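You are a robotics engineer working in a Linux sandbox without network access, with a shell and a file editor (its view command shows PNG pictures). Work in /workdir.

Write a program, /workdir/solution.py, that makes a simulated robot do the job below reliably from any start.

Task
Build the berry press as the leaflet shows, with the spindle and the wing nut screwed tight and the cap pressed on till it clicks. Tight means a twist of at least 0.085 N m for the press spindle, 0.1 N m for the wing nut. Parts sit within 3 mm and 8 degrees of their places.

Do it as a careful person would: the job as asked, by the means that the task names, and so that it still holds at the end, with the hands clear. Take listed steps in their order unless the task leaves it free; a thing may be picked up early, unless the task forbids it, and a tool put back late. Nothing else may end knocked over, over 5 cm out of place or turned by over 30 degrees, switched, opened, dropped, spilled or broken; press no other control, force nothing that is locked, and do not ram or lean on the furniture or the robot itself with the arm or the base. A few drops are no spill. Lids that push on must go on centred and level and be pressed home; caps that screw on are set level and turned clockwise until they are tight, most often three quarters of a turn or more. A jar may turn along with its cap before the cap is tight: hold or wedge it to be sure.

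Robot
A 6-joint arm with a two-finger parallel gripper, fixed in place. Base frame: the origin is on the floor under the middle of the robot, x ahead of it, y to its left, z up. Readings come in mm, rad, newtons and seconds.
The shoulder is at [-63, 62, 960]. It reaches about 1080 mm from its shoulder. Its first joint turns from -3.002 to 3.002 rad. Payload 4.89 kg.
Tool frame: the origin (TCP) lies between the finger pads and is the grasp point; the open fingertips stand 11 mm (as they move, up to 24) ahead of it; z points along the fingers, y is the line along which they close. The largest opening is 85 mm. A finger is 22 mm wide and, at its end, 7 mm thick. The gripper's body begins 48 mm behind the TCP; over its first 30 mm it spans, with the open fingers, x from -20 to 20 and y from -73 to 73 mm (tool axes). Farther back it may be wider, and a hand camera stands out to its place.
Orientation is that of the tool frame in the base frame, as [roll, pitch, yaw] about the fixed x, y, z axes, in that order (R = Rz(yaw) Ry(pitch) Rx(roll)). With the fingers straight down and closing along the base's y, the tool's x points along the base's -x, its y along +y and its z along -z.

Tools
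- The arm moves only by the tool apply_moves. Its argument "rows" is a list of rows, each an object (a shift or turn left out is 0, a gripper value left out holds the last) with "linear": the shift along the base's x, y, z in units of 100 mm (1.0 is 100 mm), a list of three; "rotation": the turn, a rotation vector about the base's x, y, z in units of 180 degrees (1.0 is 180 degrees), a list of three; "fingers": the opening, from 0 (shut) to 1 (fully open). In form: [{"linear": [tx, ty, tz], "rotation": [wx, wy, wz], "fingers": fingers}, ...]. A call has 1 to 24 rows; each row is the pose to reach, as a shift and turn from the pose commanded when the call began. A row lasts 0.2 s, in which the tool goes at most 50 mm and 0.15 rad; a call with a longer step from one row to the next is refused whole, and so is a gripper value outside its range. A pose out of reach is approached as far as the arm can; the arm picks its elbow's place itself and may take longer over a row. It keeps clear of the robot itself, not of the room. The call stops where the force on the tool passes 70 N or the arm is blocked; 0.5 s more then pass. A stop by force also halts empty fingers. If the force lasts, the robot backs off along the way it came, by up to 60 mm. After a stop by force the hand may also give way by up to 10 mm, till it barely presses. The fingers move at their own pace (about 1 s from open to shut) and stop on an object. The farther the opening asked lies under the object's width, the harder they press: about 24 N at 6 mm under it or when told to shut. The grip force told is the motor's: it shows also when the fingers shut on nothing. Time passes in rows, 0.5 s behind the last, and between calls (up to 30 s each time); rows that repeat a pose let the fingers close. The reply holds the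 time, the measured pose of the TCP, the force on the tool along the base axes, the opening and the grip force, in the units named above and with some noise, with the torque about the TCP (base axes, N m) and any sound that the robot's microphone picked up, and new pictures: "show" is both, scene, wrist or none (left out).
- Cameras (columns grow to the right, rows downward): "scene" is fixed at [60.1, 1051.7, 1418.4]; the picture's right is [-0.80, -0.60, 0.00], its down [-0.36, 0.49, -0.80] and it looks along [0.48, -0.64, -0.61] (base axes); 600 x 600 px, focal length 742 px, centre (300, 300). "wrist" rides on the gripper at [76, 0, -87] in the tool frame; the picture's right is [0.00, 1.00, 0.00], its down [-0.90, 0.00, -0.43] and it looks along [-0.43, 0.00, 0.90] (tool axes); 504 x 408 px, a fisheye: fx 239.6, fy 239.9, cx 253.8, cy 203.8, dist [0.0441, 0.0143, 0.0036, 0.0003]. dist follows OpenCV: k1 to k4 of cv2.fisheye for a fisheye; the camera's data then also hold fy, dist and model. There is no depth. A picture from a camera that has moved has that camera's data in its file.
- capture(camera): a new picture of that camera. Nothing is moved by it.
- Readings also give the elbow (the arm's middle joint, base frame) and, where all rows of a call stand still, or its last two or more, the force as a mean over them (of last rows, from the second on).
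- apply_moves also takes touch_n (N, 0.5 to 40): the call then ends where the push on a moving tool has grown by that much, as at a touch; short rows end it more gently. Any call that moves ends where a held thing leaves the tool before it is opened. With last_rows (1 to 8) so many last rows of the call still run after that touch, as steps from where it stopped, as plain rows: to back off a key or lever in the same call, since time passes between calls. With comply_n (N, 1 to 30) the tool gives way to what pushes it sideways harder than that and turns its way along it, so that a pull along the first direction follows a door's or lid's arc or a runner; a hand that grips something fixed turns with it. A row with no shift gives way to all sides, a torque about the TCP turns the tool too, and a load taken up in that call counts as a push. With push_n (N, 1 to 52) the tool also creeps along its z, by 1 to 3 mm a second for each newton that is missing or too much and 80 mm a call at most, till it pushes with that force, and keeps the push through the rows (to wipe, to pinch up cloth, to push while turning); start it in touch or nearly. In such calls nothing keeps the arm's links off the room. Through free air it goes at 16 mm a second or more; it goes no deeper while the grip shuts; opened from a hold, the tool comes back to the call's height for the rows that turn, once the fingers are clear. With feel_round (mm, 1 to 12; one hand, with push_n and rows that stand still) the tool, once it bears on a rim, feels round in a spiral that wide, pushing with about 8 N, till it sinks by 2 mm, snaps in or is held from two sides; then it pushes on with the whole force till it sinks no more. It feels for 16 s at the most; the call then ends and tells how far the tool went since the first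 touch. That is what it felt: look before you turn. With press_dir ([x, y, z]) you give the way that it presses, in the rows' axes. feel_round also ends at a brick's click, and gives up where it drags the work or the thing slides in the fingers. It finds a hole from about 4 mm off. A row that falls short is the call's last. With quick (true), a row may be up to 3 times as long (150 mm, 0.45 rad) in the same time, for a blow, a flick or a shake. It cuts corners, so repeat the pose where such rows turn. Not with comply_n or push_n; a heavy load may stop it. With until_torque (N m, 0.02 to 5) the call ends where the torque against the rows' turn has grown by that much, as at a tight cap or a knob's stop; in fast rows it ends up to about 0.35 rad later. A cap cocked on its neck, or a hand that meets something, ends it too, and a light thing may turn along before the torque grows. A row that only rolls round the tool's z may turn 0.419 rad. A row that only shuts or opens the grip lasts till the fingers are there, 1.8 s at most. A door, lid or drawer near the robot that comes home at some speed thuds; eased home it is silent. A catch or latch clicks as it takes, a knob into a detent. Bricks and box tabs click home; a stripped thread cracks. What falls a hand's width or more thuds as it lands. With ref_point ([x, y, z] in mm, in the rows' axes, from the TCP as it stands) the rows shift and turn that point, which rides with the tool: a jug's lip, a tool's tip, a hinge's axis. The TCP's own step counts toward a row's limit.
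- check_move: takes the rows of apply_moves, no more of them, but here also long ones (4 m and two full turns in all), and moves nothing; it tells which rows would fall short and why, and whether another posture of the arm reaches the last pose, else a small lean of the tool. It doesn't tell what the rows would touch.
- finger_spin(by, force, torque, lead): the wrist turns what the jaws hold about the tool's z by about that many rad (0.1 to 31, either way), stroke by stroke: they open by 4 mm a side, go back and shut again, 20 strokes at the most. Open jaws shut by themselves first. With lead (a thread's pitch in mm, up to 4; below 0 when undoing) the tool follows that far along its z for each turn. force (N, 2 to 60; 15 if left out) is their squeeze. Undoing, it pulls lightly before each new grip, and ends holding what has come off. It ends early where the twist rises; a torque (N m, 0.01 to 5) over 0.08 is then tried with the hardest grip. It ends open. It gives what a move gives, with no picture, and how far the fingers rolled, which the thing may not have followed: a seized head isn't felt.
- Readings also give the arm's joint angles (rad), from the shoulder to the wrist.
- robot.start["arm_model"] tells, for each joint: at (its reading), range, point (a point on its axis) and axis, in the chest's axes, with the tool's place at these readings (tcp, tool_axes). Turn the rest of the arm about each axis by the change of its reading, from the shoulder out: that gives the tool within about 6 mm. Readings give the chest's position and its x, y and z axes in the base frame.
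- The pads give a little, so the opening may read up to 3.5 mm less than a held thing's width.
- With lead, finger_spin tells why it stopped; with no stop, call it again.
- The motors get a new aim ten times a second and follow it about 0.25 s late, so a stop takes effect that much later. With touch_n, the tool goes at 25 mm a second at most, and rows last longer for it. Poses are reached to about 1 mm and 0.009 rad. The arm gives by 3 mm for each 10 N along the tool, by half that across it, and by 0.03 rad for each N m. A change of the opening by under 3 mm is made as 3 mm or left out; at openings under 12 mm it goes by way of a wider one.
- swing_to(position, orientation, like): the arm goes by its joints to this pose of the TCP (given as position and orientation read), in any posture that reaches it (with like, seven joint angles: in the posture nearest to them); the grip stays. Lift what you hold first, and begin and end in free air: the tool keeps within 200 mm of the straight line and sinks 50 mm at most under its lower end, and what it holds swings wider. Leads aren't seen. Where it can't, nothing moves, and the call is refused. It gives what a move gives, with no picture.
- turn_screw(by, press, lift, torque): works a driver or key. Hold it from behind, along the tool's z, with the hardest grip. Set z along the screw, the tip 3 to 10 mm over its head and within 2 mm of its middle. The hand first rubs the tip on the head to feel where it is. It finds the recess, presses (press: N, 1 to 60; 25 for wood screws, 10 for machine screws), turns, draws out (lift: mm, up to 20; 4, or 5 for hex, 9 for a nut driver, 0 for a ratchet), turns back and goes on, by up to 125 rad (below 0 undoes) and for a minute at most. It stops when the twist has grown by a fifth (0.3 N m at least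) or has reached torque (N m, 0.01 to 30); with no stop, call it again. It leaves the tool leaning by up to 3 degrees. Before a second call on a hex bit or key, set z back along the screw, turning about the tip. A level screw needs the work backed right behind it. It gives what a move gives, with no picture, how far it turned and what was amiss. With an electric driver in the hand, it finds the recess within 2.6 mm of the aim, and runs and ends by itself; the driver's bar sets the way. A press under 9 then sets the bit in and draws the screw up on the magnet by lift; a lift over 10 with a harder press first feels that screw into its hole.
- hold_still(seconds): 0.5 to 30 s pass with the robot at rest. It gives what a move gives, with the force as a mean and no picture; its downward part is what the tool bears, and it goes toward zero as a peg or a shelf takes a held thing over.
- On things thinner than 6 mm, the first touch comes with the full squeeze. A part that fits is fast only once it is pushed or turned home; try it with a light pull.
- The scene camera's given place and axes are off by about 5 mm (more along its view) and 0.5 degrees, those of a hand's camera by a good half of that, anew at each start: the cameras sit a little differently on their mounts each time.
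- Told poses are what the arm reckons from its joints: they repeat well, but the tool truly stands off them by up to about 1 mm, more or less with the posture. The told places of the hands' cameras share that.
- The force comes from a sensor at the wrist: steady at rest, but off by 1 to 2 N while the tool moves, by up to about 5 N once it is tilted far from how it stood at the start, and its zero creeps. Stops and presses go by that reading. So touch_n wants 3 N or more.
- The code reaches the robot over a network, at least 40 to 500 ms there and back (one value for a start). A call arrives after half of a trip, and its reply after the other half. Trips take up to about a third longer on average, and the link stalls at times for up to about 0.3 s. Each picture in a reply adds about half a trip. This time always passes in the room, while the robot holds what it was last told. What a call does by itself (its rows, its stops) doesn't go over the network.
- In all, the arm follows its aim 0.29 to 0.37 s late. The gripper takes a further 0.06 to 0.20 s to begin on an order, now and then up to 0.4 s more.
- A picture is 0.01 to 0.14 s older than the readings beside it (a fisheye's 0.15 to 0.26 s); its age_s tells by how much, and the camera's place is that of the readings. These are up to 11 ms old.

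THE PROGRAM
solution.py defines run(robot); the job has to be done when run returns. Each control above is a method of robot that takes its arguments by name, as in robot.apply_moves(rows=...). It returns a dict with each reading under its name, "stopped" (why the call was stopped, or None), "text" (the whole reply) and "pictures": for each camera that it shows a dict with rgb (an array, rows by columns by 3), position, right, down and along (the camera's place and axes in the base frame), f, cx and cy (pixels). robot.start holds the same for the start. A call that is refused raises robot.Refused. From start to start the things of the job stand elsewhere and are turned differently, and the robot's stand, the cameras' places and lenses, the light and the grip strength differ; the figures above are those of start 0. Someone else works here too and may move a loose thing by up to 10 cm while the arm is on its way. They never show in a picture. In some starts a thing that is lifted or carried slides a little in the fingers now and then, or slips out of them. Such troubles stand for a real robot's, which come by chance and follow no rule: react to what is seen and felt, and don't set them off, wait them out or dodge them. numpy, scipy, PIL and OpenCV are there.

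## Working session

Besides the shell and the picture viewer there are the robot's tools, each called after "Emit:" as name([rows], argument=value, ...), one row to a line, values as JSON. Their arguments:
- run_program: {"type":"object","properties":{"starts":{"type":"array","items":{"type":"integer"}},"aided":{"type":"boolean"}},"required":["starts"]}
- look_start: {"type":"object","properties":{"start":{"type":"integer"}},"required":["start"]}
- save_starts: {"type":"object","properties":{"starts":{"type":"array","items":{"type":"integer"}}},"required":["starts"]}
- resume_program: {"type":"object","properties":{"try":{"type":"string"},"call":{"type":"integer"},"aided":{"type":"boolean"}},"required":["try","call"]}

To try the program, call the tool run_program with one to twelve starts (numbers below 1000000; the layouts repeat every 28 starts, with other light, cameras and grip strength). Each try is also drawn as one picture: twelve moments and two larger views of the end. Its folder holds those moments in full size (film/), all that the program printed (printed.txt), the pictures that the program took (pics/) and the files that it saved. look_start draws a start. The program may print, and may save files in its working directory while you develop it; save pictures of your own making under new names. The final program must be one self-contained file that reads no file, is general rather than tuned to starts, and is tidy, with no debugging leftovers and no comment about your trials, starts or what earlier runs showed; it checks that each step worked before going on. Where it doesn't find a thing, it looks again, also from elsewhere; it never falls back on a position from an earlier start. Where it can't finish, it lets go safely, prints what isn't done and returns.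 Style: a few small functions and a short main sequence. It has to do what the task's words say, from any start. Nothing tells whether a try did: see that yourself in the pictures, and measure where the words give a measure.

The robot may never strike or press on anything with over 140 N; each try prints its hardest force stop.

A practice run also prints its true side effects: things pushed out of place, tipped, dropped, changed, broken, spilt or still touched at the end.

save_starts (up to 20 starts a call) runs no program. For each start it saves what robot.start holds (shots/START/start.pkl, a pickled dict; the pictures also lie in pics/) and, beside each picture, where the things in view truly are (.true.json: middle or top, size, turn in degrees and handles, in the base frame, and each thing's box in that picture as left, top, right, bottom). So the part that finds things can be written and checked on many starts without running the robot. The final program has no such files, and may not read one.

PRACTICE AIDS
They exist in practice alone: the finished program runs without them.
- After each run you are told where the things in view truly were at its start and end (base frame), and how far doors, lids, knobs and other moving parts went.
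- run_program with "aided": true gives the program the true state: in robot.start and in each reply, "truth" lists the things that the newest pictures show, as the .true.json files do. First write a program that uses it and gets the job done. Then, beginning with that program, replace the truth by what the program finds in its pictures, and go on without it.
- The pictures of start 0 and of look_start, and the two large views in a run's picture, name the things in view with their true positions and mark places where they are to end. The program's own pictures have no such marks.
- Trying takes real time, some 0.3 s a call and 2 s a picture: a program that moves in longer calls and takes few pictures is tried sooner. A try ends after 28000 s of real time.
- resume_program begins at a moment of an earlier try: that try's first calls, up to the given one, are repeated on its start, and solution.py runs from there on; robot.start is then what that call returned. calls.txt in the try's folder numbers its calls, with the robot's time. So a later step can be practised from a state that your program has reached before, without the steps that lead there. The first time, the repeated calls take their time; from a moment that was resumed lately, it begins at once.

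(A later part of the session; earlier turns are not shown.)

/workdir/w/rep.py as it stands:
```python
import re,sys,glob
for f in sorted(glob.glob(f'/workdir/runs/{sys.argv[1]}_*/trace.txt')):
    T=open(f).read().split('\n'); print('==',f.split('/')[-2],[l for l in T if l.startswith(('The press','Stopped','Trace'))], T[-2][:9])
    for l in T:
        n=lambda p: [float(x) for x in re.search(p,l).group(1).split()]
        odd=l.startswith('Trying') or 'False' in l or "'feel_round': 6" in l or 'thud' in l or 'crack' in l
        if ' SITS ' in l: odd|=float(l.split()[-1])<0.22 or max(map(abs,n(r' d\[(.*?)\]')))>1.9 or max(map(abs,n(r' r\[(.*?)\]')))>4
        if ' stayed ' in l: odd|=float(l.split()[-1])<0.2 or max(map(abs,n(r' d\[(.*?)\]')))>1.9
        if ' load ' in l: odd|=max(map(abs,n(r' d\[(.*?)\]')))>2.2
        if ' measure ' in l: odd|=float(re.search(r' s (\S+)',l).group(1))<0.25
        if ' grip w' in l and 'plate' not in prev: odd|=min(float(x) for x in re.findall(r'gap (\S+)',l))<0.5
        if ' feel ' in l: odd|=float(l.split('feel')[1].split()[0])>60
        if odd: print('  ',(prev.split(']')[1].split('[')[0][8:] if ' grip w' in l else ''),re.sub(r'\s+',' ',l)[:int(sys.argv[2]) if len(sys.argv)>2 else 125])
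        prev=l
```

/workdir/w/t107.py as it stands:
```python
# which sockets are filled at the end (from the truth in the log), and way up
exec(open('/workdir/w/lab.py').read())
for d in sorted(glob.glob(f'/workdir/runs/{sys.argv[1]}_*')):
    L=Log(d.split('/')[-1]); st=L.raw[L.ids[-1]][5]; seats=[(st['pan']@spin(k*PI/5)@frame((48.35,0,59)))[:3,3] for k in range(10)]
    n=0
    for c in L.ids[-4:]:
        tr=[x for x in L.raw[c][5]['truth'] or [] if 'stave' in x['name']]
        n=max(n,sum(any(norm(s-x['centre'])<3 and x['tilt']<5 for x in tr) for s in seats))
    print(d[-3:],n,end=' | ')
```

```bash
cd /workdir && cat src/3_vision.py
```

```text
# ---------------------------------------------------------------- seeing

SURE = 0.2      # the score from which a thing counts as found
SEEN = 0.12     # the score from which it counts as seen where it was expected
CERTAIN = 0.33  # the same as SURE for a lying stave or spindle, which any long edge resembles


class View:
    """A wrist picture, with the camera's pose and a map of its edges."""

    def __init__(self, picture, hand, mount):
        self.lens, self.hand, self.mount = picture, hand, mount
        self.told = np.eye(4)
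        axes = np.column_stack([picture["right"], picture["down"], picture["along"]])
        self.told[:3, :3], self.told[:3, 3] = Rotation.from_matrix(axes).as_matrix(), picture["position"]
        self.image = cv2.GaussianBlur(picture["rgb"].astype(np.float32), (0, 0), 0.7)
        gx, gy = (cv2.Sobel(self.image, -1, *order, scale=1 / 8) for order in ((1, 0), (0, 1)))
        doubled = (gx * gx - gy * gy).sum(2) + 2j * (gx * gy).sum(2)
        crest = abs(doubled) / (cv2.dilate(abs(doubled), np.ones((3, 3))) + 1)
        doubled *= crest / (abs(doubled) + 80)
        self.edge_map = np.dstack([doubled.real, doubled.imag])

    @property
    def camera(self):
        return self.told @ self.mount

    def project(self, points, nudge=np.eye(4)):
        q, lens = apply(inv(self.camera @ nudge), points), self.lens
        off_axis = np.hypot(q[..., 0], q[..., 1]) + 1e-9
        angle = np.arctan2(off_axis, q[..., 2])
        scale = angle * np.polyval([*lens["dist"][::-1], 1], angle ** 2) / off_axis
        return q[..., :2] * scale[..., None] * (lens["f"], lens["fy"]) + (lens["cx"], lens["cy"])

    def in_frame(self, pixels):
        size = np.array(self.image.shape[1::-1])
        offset = pixels - size / 2
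        return (abs(offset) < size / 2 - 4).all(-1) & (norm(offset, axis=-1) < 0.51 * size[0])

    def visible(self, thing, others=()):
        """The thing's edge samples, in its own frame, that nothing hides; foreshortened edges get fewer."""
        eye = self.camera[:3, 3]
        edges = own_edges(thing.kind, apply(inv(thing.pose), eye))
        points = apply(thing.pose, edges[:, :3])
        rays = points - eye
        lengths = norm(np.cross(edges[:, 3:] @ thing.pose[:3, :3].T, rays), axis=1) / norm(rays, axis=1)
        seen = self.in_frame(self.project(points)) & (np.diff(np.cumsum(lengths).round(), prepend=0) > 0)
        ray = thing.at - eye
        for other in (self.hand, *others):
            nearest = eye + ray * np.clip((other.at - eye) @ ray / (ray @ ray), 0, 1)
            if norm(other.at - nearest) > other.kind.radius + thing.kind.radius:
                continue
            back = inv(other.pose)
            for solid in other.kind.solids:
                seen[seen] = ~solid.hides(apply(back, points[seen]), apply(back, eye))
        return edges[seen]

    def trace(self, pose, edges):
        """Where the edge samples fall in the picture, and their normals there."""
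        pixels = self.project(apply(pose, edges[:, :3]))
        along = self.project(apply(pose, edges[:, :3] + 0.2 * edges[:, 3:])) - pixels
        return pixels, along[:, ::-1] * (-1, 1) / (norm(along, axis=1)[:, None] + 1e-9)

    def best_shift(self, pixels, normals, slide):
        """The shift, of up to slide pixels, that lays an outline best on the picture's edges."""
        pixels, normals = (a[::1 + len(a) // 300] for a in (pixels, normals))
        shifts = np.mgrid[-slide:slide + 1, -slide:slide + 1].reshape(2, -1).T
        support = (sample(self.edge_map, pixels + shifts[:, None]) * doubled_angle(normals)).sum((1, 2))
        support = cv2.GaussianBlur(support.reshape(2 * slide + 1, -1), (0, 0), 1.0).ravel()
        return shifts[np.argmax(support * (1 - 0.1 * norm(shifts, axis=1) / max(slide, 1)))]

    def snap(self, pose, edges, reach, slide):
        """The picture's edges nearest to the model's: their pixels, normals and weights."""
        pixels, normals = self.trace(pose, edges)
        pixels += self.best_shift(pixels, normals, slide)
        steps = np.arange(-reach - 1, reach + 1.01, 0.25)
        line = pixels[:, None] + normals[:, None] * steps[:, None]
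        profile = sum(sample(self.image, line + k * normals[:, None, ::-1] * (1, -1)) for k in (-1, 0, 1)) / 3
        slope = norm(profile[:, 4:] - profile[:, :-4], axis=2)
        before, here, after, steps = slope[:, :-2], slope[:, 1:-1], slope[:, 2:], steps[3:-3]
        peaks = np.sqrt(here) * (here >= before) * (here > after)
        pick = np.arange(len(edges)), np.argmax(peaks * np.exp(-(steps / reach) ** 2), 1)
        fine = (before - after)[pick] / np.minimum((before + after - 2 * here)[pick], -1e-6) / 8
        weights = (peaks[pick] / 4.5).clip(0, 1) ** 2 * 100 / (len(edges) + 30)
        return pixels + normals * (steps[pick[1]] + fine.clip(-0.25, 0.25))[:, None], normals, weights

    def shown(self, pose, edges):
        """For each edge sample, how well the picture shows an edge that runs the same way (-1 to 1), and that way."""
        pixels, normals = self.trace(pose, edges)
        ways = doubled_angle(normals)
        return (sample(self.edge_map, pixels[None])[0] * ways).sum(1), ways

    def support(self, pose, edges):
        """How many of the samples the picture shows; what lines of one direction alone give doesn't count."""
        shown, ways = self.shown(pose, edges)
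        return shown.sum() - norm((shown - shown.mean()) @ ways)


def sample(image, pixels):
    return cv2.remap(image, pixels.astype(np.float32), None, cv2.INTER_CUBIC)


def doubled_angle(v):
    x, y = v[..., :1], v[..., 1:]
    return np.concatenate([x * x - y * y, 2 * x * y], -1) / (x * x + y * y + 1e-9)


def own_edges(kind, eye):
    edges = np.vstack([solid.edges(eye) for solid in kind.solids])
    for solid in kind.solids:
        edges = edges[~solid.hides(edges[:, :3], eye)]
    return edges


def sightings(views, thing, others):
    return [(view, edges) for view in views if len(edges := view.visible(thing, others))]


def highlight(view, pose):
    """How well a picture shows a bright line between darker flanks all along the spindle, and not past its ends."""
    along = np.arange(-8.0, 148)
    axis, across = apply(pose, np.outer(along, UP)), np.cross(pose[:3, 2], pose[:3, 3] - view.camera[:3, 3])
    flank = np.outer(np.where(abs(along - 71) < 59, 6, 4), across / norm(across))
    pixels = view.project([axis - flank, axis, axis + flank])
    left, middle, right = sample(view.image, pixels).mean(2)
    ridge = np.tanh((middle - np.maximum(left, right)) / 40) * view.in_frame(pixels[1])
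    return 0.5 * np.mean(ridge * np.sign(69.5 - abs(along - 69.5)))


def rated(views, thing, others=()):
    """The thing, scored by how much of its outline the pictures show."""
    if thing.gleams:
        return Thing(thing.kind, thing.pose, np.mean([highlight(view, thing.pose) for view in views]))
    seen = sightings(views, thing, others)
    shown = sum(view.support(thing.pose, edges) for view, edges in seen)
    return Thing(thing.kind, thing.pose, shown / (sum(len(edges) for _, edges in seen) + 5))


def best(things):
    return max(things, key=lambda thing: thing.score)


def nudged(pose, step):
    """The pose shifted by step[:3] and turned by step[3:6] hundredths of a radian, in the base's axes."""
    return frame(pose[:3, 3] + step[:3], step[3:6] / 100) @ shifted(pose, -pose[:3, 3])


def fit_highlight(views, thing, freedom):
    def placed(x):
        middle = frame(thing.kind.height / 2 * UP)
        return rated(views, Thing(thing.kind, nudged(thing.pose @ middle, x * freedom) @ inv(middle)))

    result = minimize(lambda x: x @ x / 1e3 - placed(x).score, np.zeros(6), method="Nelder-Mead",
                      options=dict(initial_simplex=np.eye(7, 6, -1), xatol=0.02, fatol=5e-4))
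    return placed(result.x)


def fit(views, thing, freedom, others=(), slide=6, mount_freedom=0.0):
    """The thing at the pose that fits the pictures best. freedom: how far each of nudged's steps may go."""
    if thing.gleams:
        return fit_highlight(views, thing, freedom)
    spread = np.r_[freedom, np.zeros(6) + mount_freedom].astype(float)
    x, free, mount = np.zeros(12), np.flatnonzero(spread), views[0].mount
    for reach, slide in ((1, slide), (3, slide // 2), (2.5, 0), (2, 0), (1.5, 0)):
        pose = nudged(thing.pose, x)
        seen = sightings(views, Thing(thing.kind, pose), others)
        if not seen:
            return Thing(thing.kind, thing.pose, 0.0)
        found = [view.snap(pose, edges, reach, slide) for view, edges in seen]
        weights = np.concatenate([weight for _, _, weight in found])

        def misses(step):
            at, nudge = nudged(thing.pose, x + step), frame(step[6:9], step[9:] / 100)
            return np.concatenate([((view.project(apply(at, edges[:, :3]), nudge) - pixels) * normals).sum(1)
                                   for (view, edges), (pixels, normals, _) in zip(seen, found)])

        miss = misses(np.zeros(12))
        slopes = np.column_stack([misses(0.1 * np.eye(12)[k]) - miss for k in free]) / 0.1
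        prior, step = 1 / spread[free] ** 2, np.zeros(12)
        for tolerance in np.geomspace(reach + slide, reach / 3, 10):
            trust = slopes.T * weights / (1 + ((miss + slopes @ step[free]) / tolerance) ** 2)
            step[free] = -np.linalg.solve(trust @ slopes + np.diag(prior), trust @ miss + prior * x[free])
        x += step
        if np.any(mount_freedom):
            mount[:] = mount @ frame(step[6:9], step[9:] / 100)
    return rated(views, Thing(thing.kind, nudged(thing.pose, x)), others)


class Sweep:
    """The edges that some pictures show in level slices of a region, for sliding a part's outline over."""
    CELL = 2.0

    def __init__(self, views, low, high):
        self.views, self.slices = views, {}
        lines = [a + self.CELL * np.arange((b - a) // (4 * self.CELL) * 4) for a, b in zip(low, high)]
        self.grid = np.dstack(np.meshgrid(*lines, indexing="ij"))

    def slice(self, z):
        z = self.CELL * round(z / self.CELL)
        if z not in self.slices:
            size = self.grid.shape[1::-1]
            points = np.pad(cv2.resize(self.grid, None, fx=0.25, fy=0.25), ((0, 0), (0, 0), (0, 1)), constant_values=z)
            total, weights = 0, 0.15
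            for view in self.views:
                pixels, ray = view.project(points), view.camera[:3, 3] - points
                weight = view.in_frame(pixels) * (pixels[..., 1] < 232) * (ray[..., 2] / norm(ray, axis=2)).clip(0) ** 4
                flat = sample(view.image, cv2.resize(pixels, size))
                gx, gy = (cv2.Sobel(flat, -1, *order, scale=1 / 8) for order in ((0, 1), (1, 0)))
                doubled = np.dstack([(gx * gx - gy * gy).sum(2), 2 * (gx * gy).sum(2)])
                weight = cv2.resize(weight.astype(np.float32), size)[..., None]
                total, weights = total + weight * doubled / (norm(doubled, axis=2)[..., None] + 100), weights + weight
            self.slices[z] = total / weights
        return self.slices[z]

    def scores(self, kind, pose):
        """How well the outline from above fits, with the pose shifted to each cell."""
        edges = own_edges(kind, 1e4 * pose[2, :3])
        edges = edges[abs(edges[:, 3:] @ pose[2, :3]) < 0.8]
        points = apply(pose, edges[:, :3])
        edges, points = (a[::1 + len(a) // 100] for a in (edges, points))
        votes = -doubled_angle((edges[:, 3:] @ pose[:3, :3].T)[:, :2]).astype(np.float32)
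        total = np.zeros(self.grid.shape[:2], np.float32)
        for point, vote in zip(points, votes):
            i, j = np.round(point[:2] / self.CELL).astype(int)
            cut = self.slice(point[2])[max(i, 0):len(total) + min(i, 0), max(j, 0):total.shape[1] + min(j, 0)]
            total[max(-i, 0):, max(-j, 0):][:len(cut), :cut.shape[1]] += cut[..., 0] * vote[0] + cut[..., 1] * vote[1]
        return total / len(points)

    def candidates(self, kind, poses):
        """The places at which one of the poses fits better than round about, the best first."""
        scores = np.array([self.scores(kind, pose) for pose in poses])
        top = scores.max(0)
        peaks = map(tuple, np.argwhere(top == cv2.dilate(top, np.ones((9, 9)))))
        for i, j in sorted(peaks, key=lambda cell: -top[cell]):
            yield Thing(kind, shifted(poses[scores[:, i, j].argmax()], (*self.grid[i, j], 0)), top[i, j])


def fit_pan(views, guess, others=(), mount_freedom=0.0):
    """The pan near the guess: first its place, then the least turn that suits its sockets."""
    outline = Kind("rings", RIM_AND_BOSS) if guess.kind is PAN else guess.kind
    pose = fit(views, Thing(outline, guess.pose), (9, 9, 0.3, 0, 0, 0), others, 14, mount_freedom).pose
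    turns = np.radians(np.arange(-18, 18, 1.5))
    turned = best(rated(views[:3], Thing(guess.kind, pose @ spin(turn)), others) for turn in turns)
    return fit(views, turned, (2, 2, 0.3, 0, 0, 3), others, 0, mount_freedom)


def calibrate(views, guess):
    """The empty pan's pose, its spout included; the camera's mount, which the views share, is corrected with it."""
    mount, trials = views[0].mount, []
    for ahead in range(-15, 16, 5):
        mount[:] = frame((0, 0, ahead))
        trials.append((fit_pan(views, guess, (), (3, 3, 3, 0.6, 0.6, 0.6)), mount.copy()))
    pan, mount[:] = max(trials, key=lambda trial: trial[0].score)
    spout = best(rated(views, Thing(Kind("spout", SPOUT), pan.pose @ spin(k * PI / 5))) for k in range(10))
    return Thing(PAN, spout.pose, pan.score)


def nearest_views(views, thing, count=3):
    def distance(view):
        pixel = view.project(thing.at + 20 * UP)
        return norm(view.camera[:3, 3] - thing.at) + 1e3 * (not view.in_frame(pixel) or pixel[1] > 235)
    return sorted(views, key=distance)[:count]


@lru_cache
def in_holder(kind):
    return Kind(kind.name, kind.solids + kind.holder.solids, kind.period) if kind.holder else kind


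def resting(kind, heading, tilt, top, roll=0):
    """The pose in which a part rests on a level top."""
    pose = spin(heading) @ frame(turn=(0, tilt, 0)) @ spin(roll)
    return raised(pose, top - Thing(kind, pose).bottom)


def leaning_poses(kind):
    """The ways in which a part may lean against an edge of the board."""
    return [spin(k * PI / 4) @ frame((0, 0, TABLE_TOP + 6), (lean, 0, 0)) for k in range(8) for lean in kind.leans]


def resting_poses(kind, tilt=0):
    """Poses that stand for all the ways in which a part may rest at this tilt, whichever end is which."""
    headings = np.arange(0, PI if tilt else kind.period or 0.1, PI / 12 if kind is CAP else PI / 24)
    tops = [BOARD_TOP] if kind.holder or kind.name == PAN.name else [TABLE_TOP + 5] if tilt else [TABLE_TOP, BOARD_TOP]
    rolls = (0, PI / 2) if tilt and kind.period else (0,)
    flat = [resting(kind, heading, tilt, top, roll) for top, heading, roll in product(tops, headings, rolls)]
    return flat + leaning_poses(kind)


def moved_to(thing, pose):
    """The thing at this pose, but with its middle where it was."""
    return Thing(thing.kind, shifted(pose, thing.middle - Thing(thing.kind, pose).middle))


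def settled(thing):
    """The thing resting flat on the table or the board."""
    level = moved_to(thing, resting(thing.kind, thing.heading, thing.tilt, 0))
    return Thing(thing.kind, raised(level.pose, min(TABLE_TOP - level.bottom, BOARD_TOP - level.bottom, key=abs)))


def end_for_end(thing):
    return Thing(thing.kind, thing.pose @ frame(thing.kind.height * UP, (PI, 0, 0)), thing.score)


def orient_nut(views, nut, others):
    """The wing nut with its ends the right way round: the wings sit nearer its top."""
    return max(nut, end_for_end(nut), key=lambda way: fit(views, way, (2, 2, 1, 0, 0, 3), others, 2).score)


def orient_cap(views, cap):
    """The cap with its ends the right way round: the open one has a dark middle."""
    def facing(view, way):
        ray = way.at - view.camera[:3, 3]
        return ray @ way.pose[:3, 2] / norm(ray)

    view, way = max(product(views, (cap, end_for_end(cap))), key=lambda pair: facing(*pair))
    middle, face = (np.median(sample(view.image, view.project(apply(way.pose, np.insert(ring(radius), 2, 0, 1)))[None]))
                    for radius in (2, 7.5))
    return way if middle < 0.75 * face else end_for_end(way)


def orient_by_mark(views, part):
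    """A stave or the spindle with its ends the right way round: the colour changes along the stud or the thread."""
    def contrast(way):
        pixels = [view.project(apply(way.pose, lines)) for view in views]
        changes = sum((np.diff(sample(view.image, along), axis=0) ** 2).sum() for view, along in zip(views, pixels))
        return changes * (3 + way.pose[2, 2])   # in doubt, it is upright

    x, low, high = part.kind.mark
    lines = np.linspace([(-x, 0, low), (x, 0, low)], [(-x, 0, high), (x, 0, high)], 40)
    return max(part, end_for_end(part), key=contrast)


def propped_spindle(views, pan, place):
    """The likeliest way in which the spindle, dropped at this place, stands against the pan or leans on the basket."""
    outside = [(82, 92, 0), (86, 92, -0.75)] + [(65, 92, -lean) for lean in (0.3, 0.45, 0.6, 0.75, 0.9)]
    inside = [(37, 70, lean) for lean in (0.2, 0.35, 0.5, 0.65)]
    poses = [pan.pose @ spin(turn) @ frame((radius, 0, 92), skew * UP) @ frame(turn=(0, lean, 0))
             @ frame(-rise / np.cos(lean) * UP) for radius, rise, lean in outside + inside
             for turn in np.arange(0, 2 * PI, 10 / radius) for skew in np.linspace(-1.25, 1.25, 11)]
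    poses.sort(key=lambda pose: norm(pose[:2, 3] - place))
    return best(fit(nearest_views(views, pan), Thing(SPINDLE, pose), (5, 5, 4, 12, 12, 0)) for pose in poses[:1200])


def fit_resting(views, guess, others, close=False):
    """The part near the guess: flat on the table or the board, unless it fits clearly better tilted."""
    kind, level, slide = guess.kind, frame(guess.at, guess.heading * UP), 8 if close else 3

    def fit_flat(start, slide=slide):
        return fit(views, start, (5, 5, 0.3, 0, 0, 8 * start.has_heading), others, slide)

    def fit_free(start):
        return fit(views, start, (5, 5, 4, 12, 12, 8 * start.has_heading), others, slide)

    if guess.bottom > BOARD_TOP + 15:
        return fit_free(guess)
    if kind.holder and not guess.lies:
        level[2, 3] = BOARD_TOP
        found = fit_flat(Thing(in_holder(kind), level))
        if close and found.score < SURE:
            leans = -0.28, -0.14, 0.14, 0.28
            leaning = [fit_free(Thing(kind, level @ frame(turn=(0, lean, 0)))) for lean in leans]
            beside = [fit_flat(Thing(kind, level @ frame((lean * kind.height, 0, 0)))) for lean in leans]
            found = best([found, fit_free(guess)] + leaning + beside)
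        return Thing(kind, found.pose, found.score)
    if kind.holder:     # fallen, it may reach further either way, lie across something or be rolled over by its stud
        guess = best(fit_free(Thing(kind, guess.pose @ frame(along * UP))) for along in (-16, -8, 0, 8, 16))
        for axis, turns in (level[:3, 1], (-0.25, 0, 0.25)), (guess.pose[:3, 2], (-0.6, 0, 0.6, 1.5)):
            guess = best(fit_free(moved_to(guess, frame(turn=turn * axis) @ guess.pose)) for turn in turns)
    if kind is CAP:
        ways = resting_poses(kind)[:1] + resting_poses(kind, PI / 2)[::2]
        guess = best(fit_flat(settled(moved_to(guess, way))) for way in ways)
    leaning = [Thing(kind, shifted(pose, guess.at * (1, 1, 0))) for pose in leaning_poses(kind)]
    free = best(map(fit_free, [guess] + leaning))
    if leaning:
        free = best([free, fit_free(free)])
    if len(kind.rests) > 1:
        free = best([free, fit_free(end_for_end(free))])
    flat = fit_flat(settled(free), 2)
    return flat if flat.score > 0.85 * free.score else free
```

```bash
cd /workdir && python3 w/rep.py 041 2>&1 | head -150; python3 w/t107.py 041; cat w/trace.py; cat w/drops3.py w/d_stave.py
```

```text
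== 041_start170 ['Stopped: the stave could not be fitted. Not done: stave, stave, stave, stave, hoop, spindle, plate, block, block, washer, wing nut, cap.'] [1199.7 c
    [ 187.4 c65] FAULT drop False stave at [596. 545. 858.] pan [549. 534. 750.]
    Trying again: the stave slipped out of the fingers.
    [ 494.6 c184] call apply_moves {'push_n': 10, 'press_dir': [0, 0, -1], 'feel_round': 6} stopped: None heard: None [593.7, 582
    Trying again: the stave did not go in.
    [ 540.8 c202] FAULT drop False stave at [483. 705. 860.] pan [549. 534. 750.]
    [ 545.3 c203] call apply_moves {} stopped: None heard: thud [486.2, 700.0, 939.7] F [-0.2, -0.4, 0.6] T [0.07, -0.02, 0.0] o 
    Trying again: the stave slipped out of the fingers.
    [ 581.0 c219] feel 73.3 touch [ 0.4 -0.4] F [0.2, -0.1, 1.0] o 8.8
    [ 585.2 c221] feel 73.3 touch [0.6 0.4] F [0.5, -0.1, 1.9] o 8.8
    [ 604.5 c223] feel 73.2 touch [0.6 0. ] F [0.3, -0.3, 1.4] o 8.8
    [ 608.6 c225] feel 73.1 touch [0. 0.1] F [0.5, -0.7, 2.2] o 8.8
    [ 626.3 c226] call apply_moves {'push_n': 10, 'press_dir': [0, 0, -1], 'feel_round': 6} stopped: None heard: None [577.8, 575
    Trying again: the stave did not go in.
    [ 685.4 c249] feel 73.1 touch [0.1 0.2] F [0.4, 0.3, 0.9] o 8.8
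    [ 689.5 c251] feel 73.2 touch [0.4 0.4] F [0.2, -0.3, 1.4] o 8.8
    [ 708.7 c253] feel 73.1 touch [0. 0.3] F [0.9, 0.2, 1.6] o 8.8
    [ 712.9 c255] feel 72.9 touch [-0.5 -0.2] F [0.3, -0.3, 1.6] o 8.8
    [ 730.6 c256] call apply_moves {'push_n': 10, 'press_dir': [0, 0, -1], 'feel_round': 6} stopped: None heard: None [582.3, 575
    Trying again: the stave did not go in.
    [ 793.6 c281] feel 73.1 touch [-0.2 0.1] F [0.5, -0.4, 2.1] o 8.8
    [ 797.8 c283] feel 73.2 touch [-0.3 -0.3] F [0.9, -0.5, 2.3] o 8.8
    [ 817.0 c285] feel 72.5 touch [0.3 0.4] F [0.6, -0.3, 2.5] o 8.8
    [ 821.2 c287] feel 72.4 touch [-0.1 -0.2] F [0.5, -0.1, 2.4] o 8.8
    [ 838.9 c288] call apply_moves {'push_n': 10, 'press_dir': [0, 0, -1], 'feel_round': 6} stopped: None heard: None [580.5, 578
    Trying again: the stave did not go in.
    [ 893.0 c311] feel 73.2 touch [ 0.2 -0. ] F [0.1, -0.3, 0.3] o 8.8
    [ 897.2 c313] feel 73.5 touch [ 0. -0.3] F [-0.3, -0.4, 0.9] o 8.8
    [ 916.4 c315] feel 72.9 touch [0.3 0.2] F [-0.4, -0.1, 1.1] o 8.8
    [ 920.5 c317] feel 72.8 touch [ 0.1 -0.3] F [0.1, -0.7, 1.6] o 8.8
    [ 938.2 c318] call apply_moves {'push_n': 10, 'press_dir': [0, 0, -1], 'feel_round': 6} stopped: None heard: None [589.4, 571
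    Trying again: the stave did not go in.
    [1016.0 c344] feel 73.3 touch [0. 0.1] F [-0.6, -0.6, -0.5] o 8.8
    [1020.2 c346] feel 73.3 touch [0.3 0.1] F [-0.9, -0.5, 1.1] o 8.8
    [1039.4 c348] feel 73.3 touch [-0.3 0.3] F [-0.2, -0.4, 0.1] o 8.8
    [1043.6 c350] feel 72.9 touch [ 0.1 -0.1] F [-0.7, -0.3, 0.7] o 8.8
    [1061.3 c351] call apply_moves {'push_n': 10, 'press_dir': [0, 0, -1], 'feel_round': 6} stopped: None heard: None [590.2, 570
    Trying again: the stave did not go in.
    [1133.5 c377] feel 73.2 touch [ 0.2 -0.1] F [0.6, -0.5, 1.5] o 8.8
    [1137.7 c379] feel 73.2 touch [ 0.1 -0.1] F [0.6, -0.5, 2.4] o 8.8
    [1156.9 c381] feel 72.7 touch [ 0.5 -0.3] F [0.3, -0.1, 1.9] o 8.8
    [1161.1 c383] feel 72.7 touch [0.2 0.3] F [0.1, 0.3, 2.4] o 8.8
    [1178.8 c384] call apply_moves {'push_n': 10, 'press_dir': [0, 0, -1], 'feel_round': 6} stopped: None heard: None [579.3, 579
    Trying again: the stave did not go in.
== 041_start173 ['Stopped: end of test. Not done: hoop, spindle, plate, block, block, washer, wing nut, cap.'] [ 705.8 c
    [ 153.8 c62] FAULT drop False stave at [426. 751. 860.] pan [519. 421. 750.]
    Trying again: the stave slipped out of the fingers.
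    [ 169.2 c70] mark False stave [426.3 751.5 750.5] yaw 89.6 tilt 18.0 s 0.42 
    [ 230.7 c98] load stave d[-0.8 -0.1 -3.2] tilt 1
    [ 323.0 c140] load stave d[-1. -0.4 -2.3] tilt 0
    [ 444.1 c197] FAULT drop False stave at [456. 493. 880.] pan [519. 421. 750.]
    [ 448.6 c198] call apply_moves {} stopped: None heard: thud [460.1, 478.0, 960.6] F [-0.7, 0.5, -1.1] T [-0.08, -0.08, -0.01]
    Trying again: the stave slipped out of the fingers.
    [ 459.6 c205] mark False stave [486.6 569.5 751.1] yaw 90.0 tilt 19.4 s 0.40 
    [ 585.9 c260] mark False stave [457.3 550.8 761.5] yaw 91.1 tilt 91.3 s 0.58 
    True stave  [ 585.9 c260] grip w 9 yaw 1 lean 40 gap -16.3 | yaw -1 lean 51 gap 10.0 | cost 20 0 8935
    [ 622.2 c274] mark False stave [455.5 515.6 760.5] yaw -59.9 tilt 90.0 s 0.48 
== 041_start174 ['Stopped: end of test. Not done: hoop, spindle, plate, block, block, washer, wing nut, cap.'] [ 815.4 c
    [ 138.8 c62] FAULT drop False stave at [503. 764. 860.] pan [538. 543. 750.]
    Trying again: the stave slipped out of the fingers.
    [ 188.1 c89] mark False stave [476.3 800.7 750.3] yaw 89.1 tilt 15.3 s 0.28 
    [ 204.8 c97] load stave d[-0. 3.1 -0.7] tilt 6
    [ 249.2 c105] call apply_moves {'push_n': 10, 'press_dir': [0, 0, -1], 'feel_round': 6} stopped: stopped in row 8: it sank an
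    True stave  [ 262.3 c115] grip w 9 yaw -1 lean 0 gap 0.3 | yaw 63 lean 0 gap 10.0 | cost 0 3 299
   w 9  yaw -1 lean 0 gap 0.3 | yaw 63 lean 0 gap 10.0 | cost 0 3 299 [ 262.3 c115] grip w 9 yaw -1 lean 9 gap -0.7 | yaw -1 lean 9 gap 10.0 | cost 9 1 815
    [ 331.8 c149] measure False stave [504. 754.2 750. ] yaw 66.2 tilt 0.0 s 0.05 d[5. 7.7 0.8] r[-1. -4.9 3.5] [0.04, 0.03]
    [ 360.9 c161] mark False stave [506.3 859.5 756.6] yaw -111.6 tilt 87.3 s 0.43 
    [ 488.9 c228] FAULT drop False stave at [523. 618. 880.] pan [538. 543. 750.]
    [ 492.3 c229] call apply_moves {} stopped: None heard: thud [521.3, 607.2, 959.8] F [0.4, 0.1, 0.0] T [-0.01, 0.07, -0.01] o 
    Trying again: the stave slipped out of the fingers.
    [ 536.9 c255] mark False stave [506.4 859.6 756.1] yaw -111.1 tilt 87.5 s 0.44 
    True stave  [ 536.9 c255] grip w 22 yaw 86 lean 40 gap -1.8 | yaw -90 lean 47 gap 1.2 | cost 3 1 1763
    [ 571.0 c269] mark False stave [654. 464.4 754.6] yaw -150.5 tilt 85.4 s 0.50 
    [ 710.0 c323] mark False stave [514.7 637.9 759.7] yaw 96.3 tilt 89.3 s 0.51 
    [ 743.5 c337] mark False stave [654.2 461.4 760.3] yaw 119.7 tilt 89.6 s 0.50 
    [ 749.1 c339] stayed stave True d[0.3 0. 2.1] r[ 0. -0.2 0. ] s 0.28
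== 041_start176 ['Stopped: the stave could not be fitted. Not done: stave, stave, stave, stave, stave, stave, stave, stave, stave, hoop, spindle, plate, block, block, washer, wing nut, cap.'] [1052.2 c
    [ 165.3 c65] FAULT drop False stave at [524. 490. 880.] pan [533. 538. 750.]
    Trying again: the stave slipped out of the fingers.
    [ 251.6 c90] call apply_moves {'push_n': 10, 'press_dir': [0, 0, -1], 'feel_round': 6} stopped: None heard: None [520.9, 496.
    Trying again: the stave did not go in.
    [ 353.7 c121] call apply_moves {'push_n': 10, 'press_dir': [0, 0, -1], 'feel_round': 6} stopped: None heard: None [522.8, 475
    Trying again: the stave did not go in.
    [ 386.6 c135] measure False stave [437.2 797.8 758. ] yaw 89.9 tilt 7.0 s 0.10 d[-5.9 -0.8 10.9] r[1.6 6.9 0.7] [0.24, -0.05]
    [ 418.5 c147] mark False stave [437.8 782.8 762. ] yaw 85.3 tilt 90.4 s 0.47 
    [ 495.9 c168] call apply_moves {'push_n': 10, 'press_dir': [0, 0, -1], 'feel_round': 6} stopped: None heard: None [527.0, 495
    Trying again: the stave did not go in.
    [ 527.9 c182] mark False stave [376.6 805.8 750.5] yaw 89.5 tilt 18.1 s 0.39 
    [ 598.9 c199] call apply_moves {'push_n': 10, 'press_dir': [0, 0, -1], 'feel_round': 6} stopped: None heard: None [525.6, 495
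    Trying again: the stave did not go in.
    [ 714.9 c233] call apply_moves {'push_n': 10, 'press_dir': [0, 0, -1], 'feel_round': 6} stopped: None heard: None [526.7, 495
    Trying again: the stave did not go in.
    [ 822.9 c265] call apply_moves {'push_n': 10, 'press_dir': [0, 0, -1], 'feel_round': 6} stopped: None heard: None [524.1, 485
    Trying again: the stave did not go in.
    [ 863.2 c281] measure False stave [377.4 772.1 750. ] yaw 90.9 tilt 0.0 s 0.07 d[-14.9 5.9 -2.6] r[ 0.4 -0.3 0.2] [0.17, -0.0
    [ 894.1 c293] measure False stave [322.9 659.2 739.9] yaw 73.3 tilt 90.2 s 0.35 d[ 4.7 -1.9 -0.7] r[ -1.1 4.8 -16.5] [0.44, 0
    [ 900.3 c297] measure False stave [289.2 638.2 763.2] yaw 178.2 tilt 90.0 s 0.14 d[-1.6 4.8 2.6] r[-1.9 -0.1 -4.7] [0.12, 0.1
    [ 906.7 c301] measure False stave [329.1 729.8 758.6] yaw -177.6 tilt 90.2 s 0.19 d[ 3.4 -9.6 0. ] r[ 1.3 -0.6 5.7] [0.19, 0.
    [ 963.8 c327] measure False stave [314.6 487.3 792.4] yaw -177.6 tilt 131.3 s 0.17 d[ 1.1 -11.2 17.3] r[-20.4 -5.6 8.9] [0.06
    [ 970.0 c331] measure False stave [322. 380. 743.3] yaw -70.6 tilt 93.1 s 0.35 d[-14.5 15. -1.6] r[ 0.9 -4.8 117.1] [0.36, 0.
    [ 976.4 c335] measure False stave [317. 419. 761.7] yaw 161.8 tilt 89.8 s 0.13 d[-6.5 8.1 19.5] r[ 1.6 0.5 -28.2] [0.13, 0.12
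    [1039.5 c363] measure False stave [291. 389.7 793.8] yaw -55.2 tilt 95.1 s 0.13 d[-29.6 -11.1 -17.1] r[-5.8 -7.7 32.9] [0.27,
    [1046.2 c367] measure False stave [302.8 537.2 708.4] yaw -81.8 tilt 89.5 s 0.13 d[57.4 -3.5 55.9] r[174.9 -17.3 -29. ] [0.11
    Trying again: the stave was not found.
== 041_start178 ['Stopped: end of test. Not done: hoop, spindle, plate, block, block, washer, wing nut, cap.'] [ 987.8 c
    [ 123.1 c46] load stave d[-0.7 0.5 -3. ] tilt 0
    [ 153.4 c62] FAULT drop False stave at [433. 734. 859.] pan [565. 420. 750.]
    Trying again: the stave slipped out of the fingers.
    [ 212.0 c90] measure False stave [450.3 705.4 750.1] yaw 88.9 tilt 0.0 s 0.05 d[-13.3 -7.1 0.1] r[ 0.1 -0.2 -7.6] [-0.06, 0.1
    [ 469.0 c206] FAULT drop False stave at [495. 541. 860.] pan [565. 420. 750.]
    [ 473.1 c207] call apply_moves {} stopped: None heard: thud [506.2, 529.1, 950.2] F [-0.1, -0.1, 0.3] T [0.0, -0.06, -0.01] o
    Trying again: the stave slipped out of the fingers.
    [ 521.8 c233] measure False stave [501.1 524.2 750. ] yaw 89.2 tilt 0.0 s 0.00 d[-4.7 5.8 0.1] r[-0.1 0.1 -0.4] [0.05, -0.03]
    [ 553.1 c245] mark False stave [473.8 594.8 756.8] yaw 160.6 tilt 88.1 s 0.51 changed
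    [ 558.6 c249] measure False stave [429.7 568.9 756.8] yaw 89.7 tilt 7.7 s 0.08 d[-1. -4.5 7. ] r[-7.7 -0.4 0.5] [0.14, 0.02]
    [ 587.4 c261] measure False stave [423.8 565.4 773.5] yaw 95.9 tilt 106.8 s 0.29 d[-0.9 -1.5 -0.1] r[-3.8 1.3 0.2] [0.32, 0.2
    [ 593.0 c265] measure False stave [371.6 513.2 740.4] yaw 73.3 tilt 92.0 s 0.36 d[14.3 -1. 2.6] r[ -0.2 6.7 -16.2] [0.29, 0.4
    [ 598.9 c269] measure False stave [371.2 696.2 717.2] yaw -88.9 tilt 73.3 s 0.17 d[32.7 -0.6 64.4] r[-176.4 2.6 33.3] [0.2, 0
    [ 655.6 c295] measure False stave [369.5 371.2 733.3] yaw -149.0 tilt 90.1 s 0.21 d[-13.7 -12.8 73.7] r[170.8 -49. 0.8] [0.25
    [ 662.1 c299] measure False stave [371.8 514.8 739. ] yaw 74.8 tilt 91.1 s 0.38 d[12.9 8.6 11.8] r[-5.9 14.9 13.8] [0.3, 0.44
    [ 669.0 c303] measure False stave [367.4 209.5 729.3] yaw 166.3 tilt 90.9 s 0.30 d[-11.6 -19.3 4.7] r[ 4. 0.2 -14.1] [0.24, 0
    [ 730.2 c331] measure False stave [371.4 245.1 740.8] yaw 73.7 tilt 90.0 s 0.33 d[ 3.6 -1. -1.7] r[ -0.3 4.6 -16.3] [0.38, 0.
    Trying again: the stave was not found.
    [ 739.8 c337] mark False stave [473.9 594.7 757.1] yaw 160.5 tilt 87.9 s 0.52 changed
    True stave  [ 739.8 c337] grip w 22 yaw 1 lean 40 gap -3.4 | yaw -90 lean 48 gap 7.3 | cost 2 1 3816
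    [ 746.8 c339] stayed stave True d[-0.1 0.5 2.6] r[ 0.1 0. -0. ] s 0.53
    [ 770.9 c350] mark False stave [478.5 513.5 754.5] yaw -151.3 tilt 85.4 s 0.44 
    [ 889.1 c402] mark False stave [423.7 568.4 773.5] yaw 83.8 tilt 105.9 s 0.46 
    [ 916.7 c415] mark False stave [459.6 515.1 760.2] yaw 119.8 tilt 90.2 s 0.41 
== 041_start179 ['Stopped: end of test. Not done: hoop, spindle, plate, block, block, washer, wing nut, cap.'] [ 951.9 c
    [ 144.9 c63] FAULT drop False stave at [591. 539. 857.] pan [565. 520. 749.]
    Trying again: the stave slipped out of the fingers.
    [ 336.6 c153] measure True stave [486.2 715.8 750. ] yaw 87.7 tilt 0.0 s 0.21 d[ 0.5 -0.8 0.1] r[ 0. 0. -1.5] [0.28, 0.26]
    [ 421.4 c196] FAULT drop False stave at [565. 568. 868.] pan [565. 520. 749.]
    [ 425.6 c197] call apply_moves {} stopped: None heard: thud [565.1, 568.7, 937.8] F [0.2, 0.2, 0.5] T [-0.04, 0.05, -0.02] o 
    Trying again: the stave slipped out of the fingers.
    [ 513.4 c239] mark False stave [548.3 595.4 754.5] yaw 112.0 tilt 85.4 s 0.43 
    [ 544.7 c253] mark False stave [469.7 626.1 752.6] yaw -121.2 tilt 83.4 s 0.47 changed
    [ 549.5 c255] stayed stave True d[0.5 0.4 4.2] r[-0.1 -0. 0. ] s 0.28
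    [ 663.4 c304] mark False stave [565.6 592.4 801.4] yaw 177.1 tilt 130.5 s 0.44 
    True stave  [ 663.4 c304] grip w 9 yaw -92 lean 40 gap 5.6 | yaw 179 lean 74 gap -4.1 | cost 2 5436 9
    [ 696.9 c318] mark False stave [476. 640.5 762.5] yaw -36.6 tilt 92.7 s 0.43 changed
    [ 701.2 c320] stayed stave True d[ 1.5 0.1 -2.2] r[-0.1 0.5 -0. ] s 0.17
    [ 749.0 c335] measure False stave [485.3 669.8 750. ] yaw 87.7 tilt 0.0 s 0.11 d[ 1.8 -0.9 -4.1] r[0.2 0.3 5.2] [-0.0, 0.03]
    [ 777.1 c347] mark False stave [488.7 652.7 757.1] yaw 159.0 tilt 89.2 s 0.45 
    True stave  [ 777.1 c347] grip w 22 yaw 2 lean 40 gap -3.5 | yaw -91 lean 49 gap 10.0 | cost 2 1 2298
    [ 805.4 c360] mark False stave [466. 627. 755.1] yaw -123.2 tilt 85.3 s 0.44 changed
    [ 810.8 c362] stayed stave True d[0.7 0.3 8.6] r[-0.6 -0. 0. ] s 0.25
    [ 858.8 c383] call apply_moves {} stopped: stopped in row 13: the held thing left the tool; the commanded pose is now the mea
    Trying again: the stave slipped out of the fingers.
170 7 | 173 10 | 174 10 | 176 1 | 178 10 | 179 10 | 181 8 | 182 10 | 184 8 | 185 10 | 187 9 | 191 10 | 

# ======== DEV TRACE ========
import pickle as _pk, time as _tm, traceback as _tb, builtins as _bi
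_LOG, _S = [], dict(built=[], fit=None, n=0, t=0.0, calls=0)
np.set_printoptions(precision=1, suppress=True, linewidth=200)
_TF = open('trace.txt', 'w')
def _p(*a): _bi.print(f"[{_S['t']:6.1f} c{_S['calls']}]", *a, file=_TF, flush=True)
def print(*a): _bi.print(*a); _bi.print(*a, file=_TF, flush=True)
def _d(t): return f"{t.kind.name} {t.at.round(1)} yaw {np.degrees(yaw_of(t.pose)):.1f} tilt {np.degrees(norm(lean_of(t.pose[:3,2]))):.1f} s {t.score:.2f}"
def _m(a, b):
    m = inv(a) @ b
    return f"d{m[:3,3].round(1)} r{np.degrees(turn_of(m)).round(1)}"
def _wrap(owner, name, after):
    get, put = (owner.get, owner.__setitem__) if isinstance(owner, dict) else (lambda n: getattr(owner, n), lambda n, v: setattr(owner, n, v))
    f = get(name)
    def g(*a, **k):
        r = f(*a, **k); after(r, *a, **k); return r
    put(name, g)
_G = globals()
_wrap(_G, 'fit', lambda r, views, thing, *a, **k: _S.update(fit=(thing.pose.copy(), r)))
def _lastfit(): return f"{_m(_S['fit'][0], _S['fit'][1].pose)} s {_S['fit'][1].score:.2f}"
def _call(r, arm, control, **k):
    y = arm.reply; _S['t'] = y['time']; _S['calls'] += 1
    _LOG.append(('call', _S['calls'], control, {a: b for a, b in k.items() if a != 'rows'}, {a: b for a, b in y.items() if a not in ('pictures', 'truth')}))
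    if 'rows' in k and k.get('touch_n', 0) > 5 or y['stopped'] and 'touch_n' not in k or y.get('heard') or control != 'apply_moves' or 'push_n' in k:
        _p('   call', control, {a: b for a, b in k.items() if a != 'rows'}, 'stopped:', y['stopped'], 'heard:', y.get('heard'), y['position'], 'F', y['wrist_force'], 'T', y['torque'], 'o', y['opening'],
           [l for l in y['text'].split('\n') if l.split(':')[0] not in y and l.strip() and l.strip()[0] not in '[]'])
_wrap(Arm, 'call', _call)
def _view(v, arm):
    _S['calls'] += 1; _S['n'] += 1; _S['vpose'] = arm.pose; b = _S.get('bench')
    state = dict(mount=arm.mount.copy(), board=b.board and b.board.pose, pan=b.pan and b.pan.pose, loose=[(t.kind.name, t.pose) for t in b.loose],
                 built=list(_S['built']), truth=_S.get('truth'), load=b.load and (b.load.kind.name, b.load.pose, b.load.width, b.load.taken_at))
    _LOG.append(('view', _S['calls'], dict(v.lens, rgb=cv2.imencode('.png', v.lens['rgb'])[1]), arm.pose, arm.opening, state))
_wrap(Arm, 'view', _view)
_wrap(Bench, '__init__', lambda r, b, robot: _S.update(bench=b))
def _stock(r, b):
    _p('stock', _d(b.board), '|', _d(b.pan), 'mount', b.arm.mount[:3, 3], turn_of(b.arm.mount) * 100)
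    _p('   staves', ' '.join(f'{t.score:.2f}' for t in b.loose if t.kind is STAVE))
    for t in b.loose:
        if t.kind is not STAVE: _p('  ', _d(t))
_wrap(Bench, 'take_stock', _stock)
for _n in ('fit_pan', 'fit_resting'): _wrap(_G, _n, lambda r, *a, **k: _S.update(found=r))
def _on(r, views, nut, others): _p('  nut ends', len(views), [round(float(fit(views, w, (2, 2, 1, 0, 0, 3), others, 2).score), 2) for w in (r, end_for_end(r))], 'slant %.0f' % np.degrees(r.slant), 'changed' * (r is not nut))
_wrap(_G, 'orient_nut', _on)
def _oc(r, views, cap):
    view, way = max(product(views, (cap, end_for_end(cap))), key=lambda p: (p[1].at - p[0].camera[:3, 3]) @ p[1].pose[:3, 2] / norm(p[1].at - p[0].camera[:3, 3]))
    m, f = (np.median(sample(view.image, view.project(apply(way.pose, np.insert(ring(q), 2, 0, 1)))[None])) for q in (2, 7.5))
    _p('  cap ends', len(views), 'middle %.0f face %.0f' % (m, f), 'slant %.0f' % np.degrees(r.slant))
_wrap(_G, 'orient_cap', _oc)
_measure = Bench.measure
def _meas(b, thing, guess):
    old = guess.pose; sc = []; r0 = _G['rated']
    def rr(views, *a):
        t = r0(views, *a)
        if len(views) == 1: sc.append(round(float(t.score), 2))
        return t
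    _G['rated'] = rr
    try: ok = _measure(b, thing, guess)
    finally: _G['rated'] = r0
    _p('measure', ok, _d(_S['found']), _m(old, _S['found'].pose), sc); return ok
Bench.measure = _meas
_wrap(Bench, 'has_stayed', lambda r, b, t, v: _p('  stayed', t.kind.name, r, _lastfit()))
def _lu(r, b, seat, period):
    t = b.carried(_S['vpose'])[0]; mid = apply(t.pose, [0, 0, t.kind.points[:, 2].max() / 2])
    for x in _S.get('truth') or []:
        if t.kind.name in x['name'] and norm(mid - x['centre']) < 20: _p('  load', t.kind.name, f"d{(x['centre'] - mid).round(1)} tilt {x['tilt']}")
_wrap(_G, 'line_up', _lu)
_wrap(Bench, 'build_in', lambda r, b, part, seat: _S['built'].append((part.kind.name, seat)))
class _Proxy:
    def __init__(s, robot): s._r = robot
    def __getattr__(s, n): return getattr(s._r, n)
    def capture(s, **k):
        r = s._r.capture(**k); _S['truth'] = r.get('truth'); return r
_wrap(_G, 'sits_at', lambda r, b, part, seat: _p('  SITS', part.kind.name, r, _lastfit()))
_wrap(_G, 'choose_grip', lambda r, b, part, seat: _p('  grip w', r.width, 'tight' * (r.slack < SLACK), *['yaw %.0f lean %.0f gap %.1f |' % (np.degrees(yaw_of(g @ DOWN)), np.degrees(norm(lean_of(-g[:3, 2]))), b.gaps(g, r.opening, 10, part).min()) for g in (r.here, r.there)], 'cost %.0f %.0f %.0f' % (r.cost, strain(r.here), crowding(b, part, r.here, r.opening))))
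_wrap(Arm, 'feel_to', lambda r, arm, goal: _p('  feel', round(r, 1), 'touch' if arm.reply['stopped'] else '', (arm.pose - goal)[:2, 3], 'F', arm.reply['wrist_force'], 'o', arm.opening))
_run = run
def run(robot):
    t0 = _tm.process_time()
    try: _run(_Proxy(robot))
    except Exception: _tb.print_exc(file=__import__('sys').stdout)
    _p('cpu', round(_tm.process_time() - t0), 'views', _S['n'])
    _pk.dump(_LOG, open('log.pkl', 'wb'))
_lu0, _seen, _drop = line_up, [], []
def line_up(bench, seat, period):
    name = bench.load.kind.name; _seen.append(name); n = _seen.count(name)
    if (name, n) in _DROPS: _drop.append(bench)
    try: return _lu0(bench, seat, period)
    finally: _drop.clear()
_fo0 = Arm.follow
def _follow(arm, path, opening=None, **k):
    if not _drop: return _fo0(arm, path, opening, **k)
    b = _drop.pop(); rng = np.random.default_rng(int(abs(arm.pose[:3, 3]).sum() * 10) + len(_seen))
    ok = [i for i, p in enumerate(path) if norm(b.carried(p)[0].at[:2] - b.pan.at[:2]) > _CLEAR and i > 2]
    i = int(rng.choice(ok)) if ok else 0; i = max(i - 2, 0)
    if i > 15: _fo0(arm, path[:i - 6]); path, i = path[i - 6:], 6
    rows = [dict(linear=list((p[:3, 3] - arm.aim[:3, 3]) / 100), rotation=list(turn_of(p @ inv(arm.aim)) / PI), **({'fingers': (b.load.width + 25) / 85} if j >= i else {})) for j, p in enumerate(path[:i + 4])]
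    _p('FAULT drop False', b.load.kind.name, 'at', b.carried(path[min(i + 2, len(path) - 1)])[0].at.round(), 'pan', b.pan.at.round())
    arm.call('apply_moves', rows=rows); arm.set_fingers(0)
    return False
Arm.follow = _follow
_install0 = install
def install(bench, kind, seat, action):
    if kind is _END: raise Stuck('end of test')
    return _install0(bench, kind, seat, action)
_locate0, _lost = Bench.locate, []
def _locate(b, thing):
    try: _locate0(b, thing)
    except Trouble:
        _lost.append(1)
        if len(_lost) > 2: raise Stuck('test: lost twice')
        raise
Bench.locate = _locate
def _obm(r, views, part):
    if part.slant > 0.1 or r is not part: _p('  mark False', _d(r), 'changed' * (r is not part))
_wrap(_G, 'orient_by_mark', _obm)
_DROPS, _CLEAR, _END = [('stave', n) for n in (2, 9)], 0, HOOP
```

```bash
cd /workdir && cat w/lab.py | head -90; grep -h SITS runs/035_start18*/trace.txt | grep stave | awk '{print $NF}' | sort -n | awk '{a[NR]=$1} END {print NR, a[1], a[int(NR*0.05)], a[int(NR/2)], a[NR]}'
```

```text
import glob, pickle, time, sys
exec(''.join(open(f).read() for f in sorted(glob.glob('/workdir/src/[0-9]*.py'))))
np.set_printoptions(precision=2, suppress=True, linewidth=170)
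KINDS={k.name:k for k in [k for g in KIT for k in g]+[PAN]}
def toolpose(d):
    T = np.eye(4); T[:3,:3] = Rotation.from_euler('xyz', d['orientation']).as_matrix(); T[:3,3] = d['position']; return T
def load(path):
    L = pickle.load(open(path + '/log.pkl', 'rb')); mount = np.eye(4)
    V = {n: View(d['pictures']['wrist'], Thing(gripper(round(d['opening'])), toolpose(d)), mount) for n, d in L if 'wrist' in d['pictures']}
    return V, dict(L), mount
class Log:
        L = pickle.load(open('/workdir/runs/' + path + '/log.pkl', 'rb'))
        s.raw = {e[1]: e for e in L if e[0] == 'view'}; s.calls = {e[1]: e for e in L if e[0] == 'call'}; s.ids = list(s.raw)
        s.old = int(path[:3]) <= 23; s.mount = s.raw[s.ids[-1]][5]['mount'].copy()
    def view(s, c):
        _, _, lens, pose, o, _ = s.raw[c]
        return View(dict(lens, rgb=cv2.imdecode(lens['rgb'], 1)), Thing(gripper(round(o)), pose), s.mount)
    def bench(s, c):
        _, _, _, pose, o, st = s.raw[c]; b = Bench.__new__(Bench)
        b.arm = type('A', (), dict(pose=pose, aim=pose, opening=o))()
        b.board = None if st['board'] is None else Thing(BOARD, st['board']); b.leaflet = b.board and Thing(LEAFLET, b.board.pose @ frame((273, 0, 0)))
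        b.pan = None if st['pan'] is None else Thing(PAN, st['pan'])
        fix = lambda n, p: p @ spin(PI / 2) if s.old and n == 'stave' else p
        b.loose = [Thing(KINDS[n], fix(n, p)) for n, p in st['loose']]
        for n, p in st['built']: p = fix(n, p); b.loose.append(Thing(KINDS[n], p)); b.build_in(b.loose[-1], p)
        b.truth = st.get('truth'); b.tried = []; b.holders = []
        l = st['load']; b.load = l and Load(KINDS[l[0]], l[1], width=l[2], taken_at=l[3])
        return b
def overlay(v, things, half=60, k=4, others=(), centre=None, label='', dots=True):
    uvs = [v.project(apply(t.pose, v.visible(t, others)[:, :3])) for t in things]
    uv = np.vstack(uvs) if uvs else np.zeros((0,2)); c = (uv.mean(0) if centre is None and len(uv) else np.array(centre if centre is not None else (252,204))).round()
    A = np.array([[k, 0, (half - c[0]) * k], [0, k, (half - c[1]) * k]], float)
    im = cv2.warpAffine(v.lens['rgb'][:, :, ::-1], A, (int(2 * half * k),) * 2, flags=cv2.INTER_CUBIC)
    for p in uv[:len(uv)*dots] @ A[:, :2].T + A[:, 2]: cv2.circle(im, tuple(np.round(p * 16).astype(int)), 16, (0, 255, 0), -1, cv2.LINE_AA, 4)
    cv2.putText(im, label, (5, 20), 0, 0.6, (0, 255, 255), 2)
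    return im
def sheet(ims, cols, path='/workdir/w/a.png'):
    ims = list(ims)
    while len(ims) % cols: ims.append(ims[0] * 0)
    cv2.imwrite(path, np.vstack([np.hstack(ims[i:i + cols]) for i in range(0, len(ims), cols)]))
def desc(t): return f"{t.kind.name:8s} {t.at.round(1)} yaw {np.degrees(yaw_of(t.pose)):6.1f} tilt {np.degrees(norm(lean_of(t.pose[:3,2]))):4.1f} s {t.score:.2f}"
def dm(a, b):
    m = inv(a) @ b
    return f"d{m[:3,3].round(1)} r{np.degrees(turn_of(m)).round(1)}"
80 0.29 0.31 0.41 0.57
```

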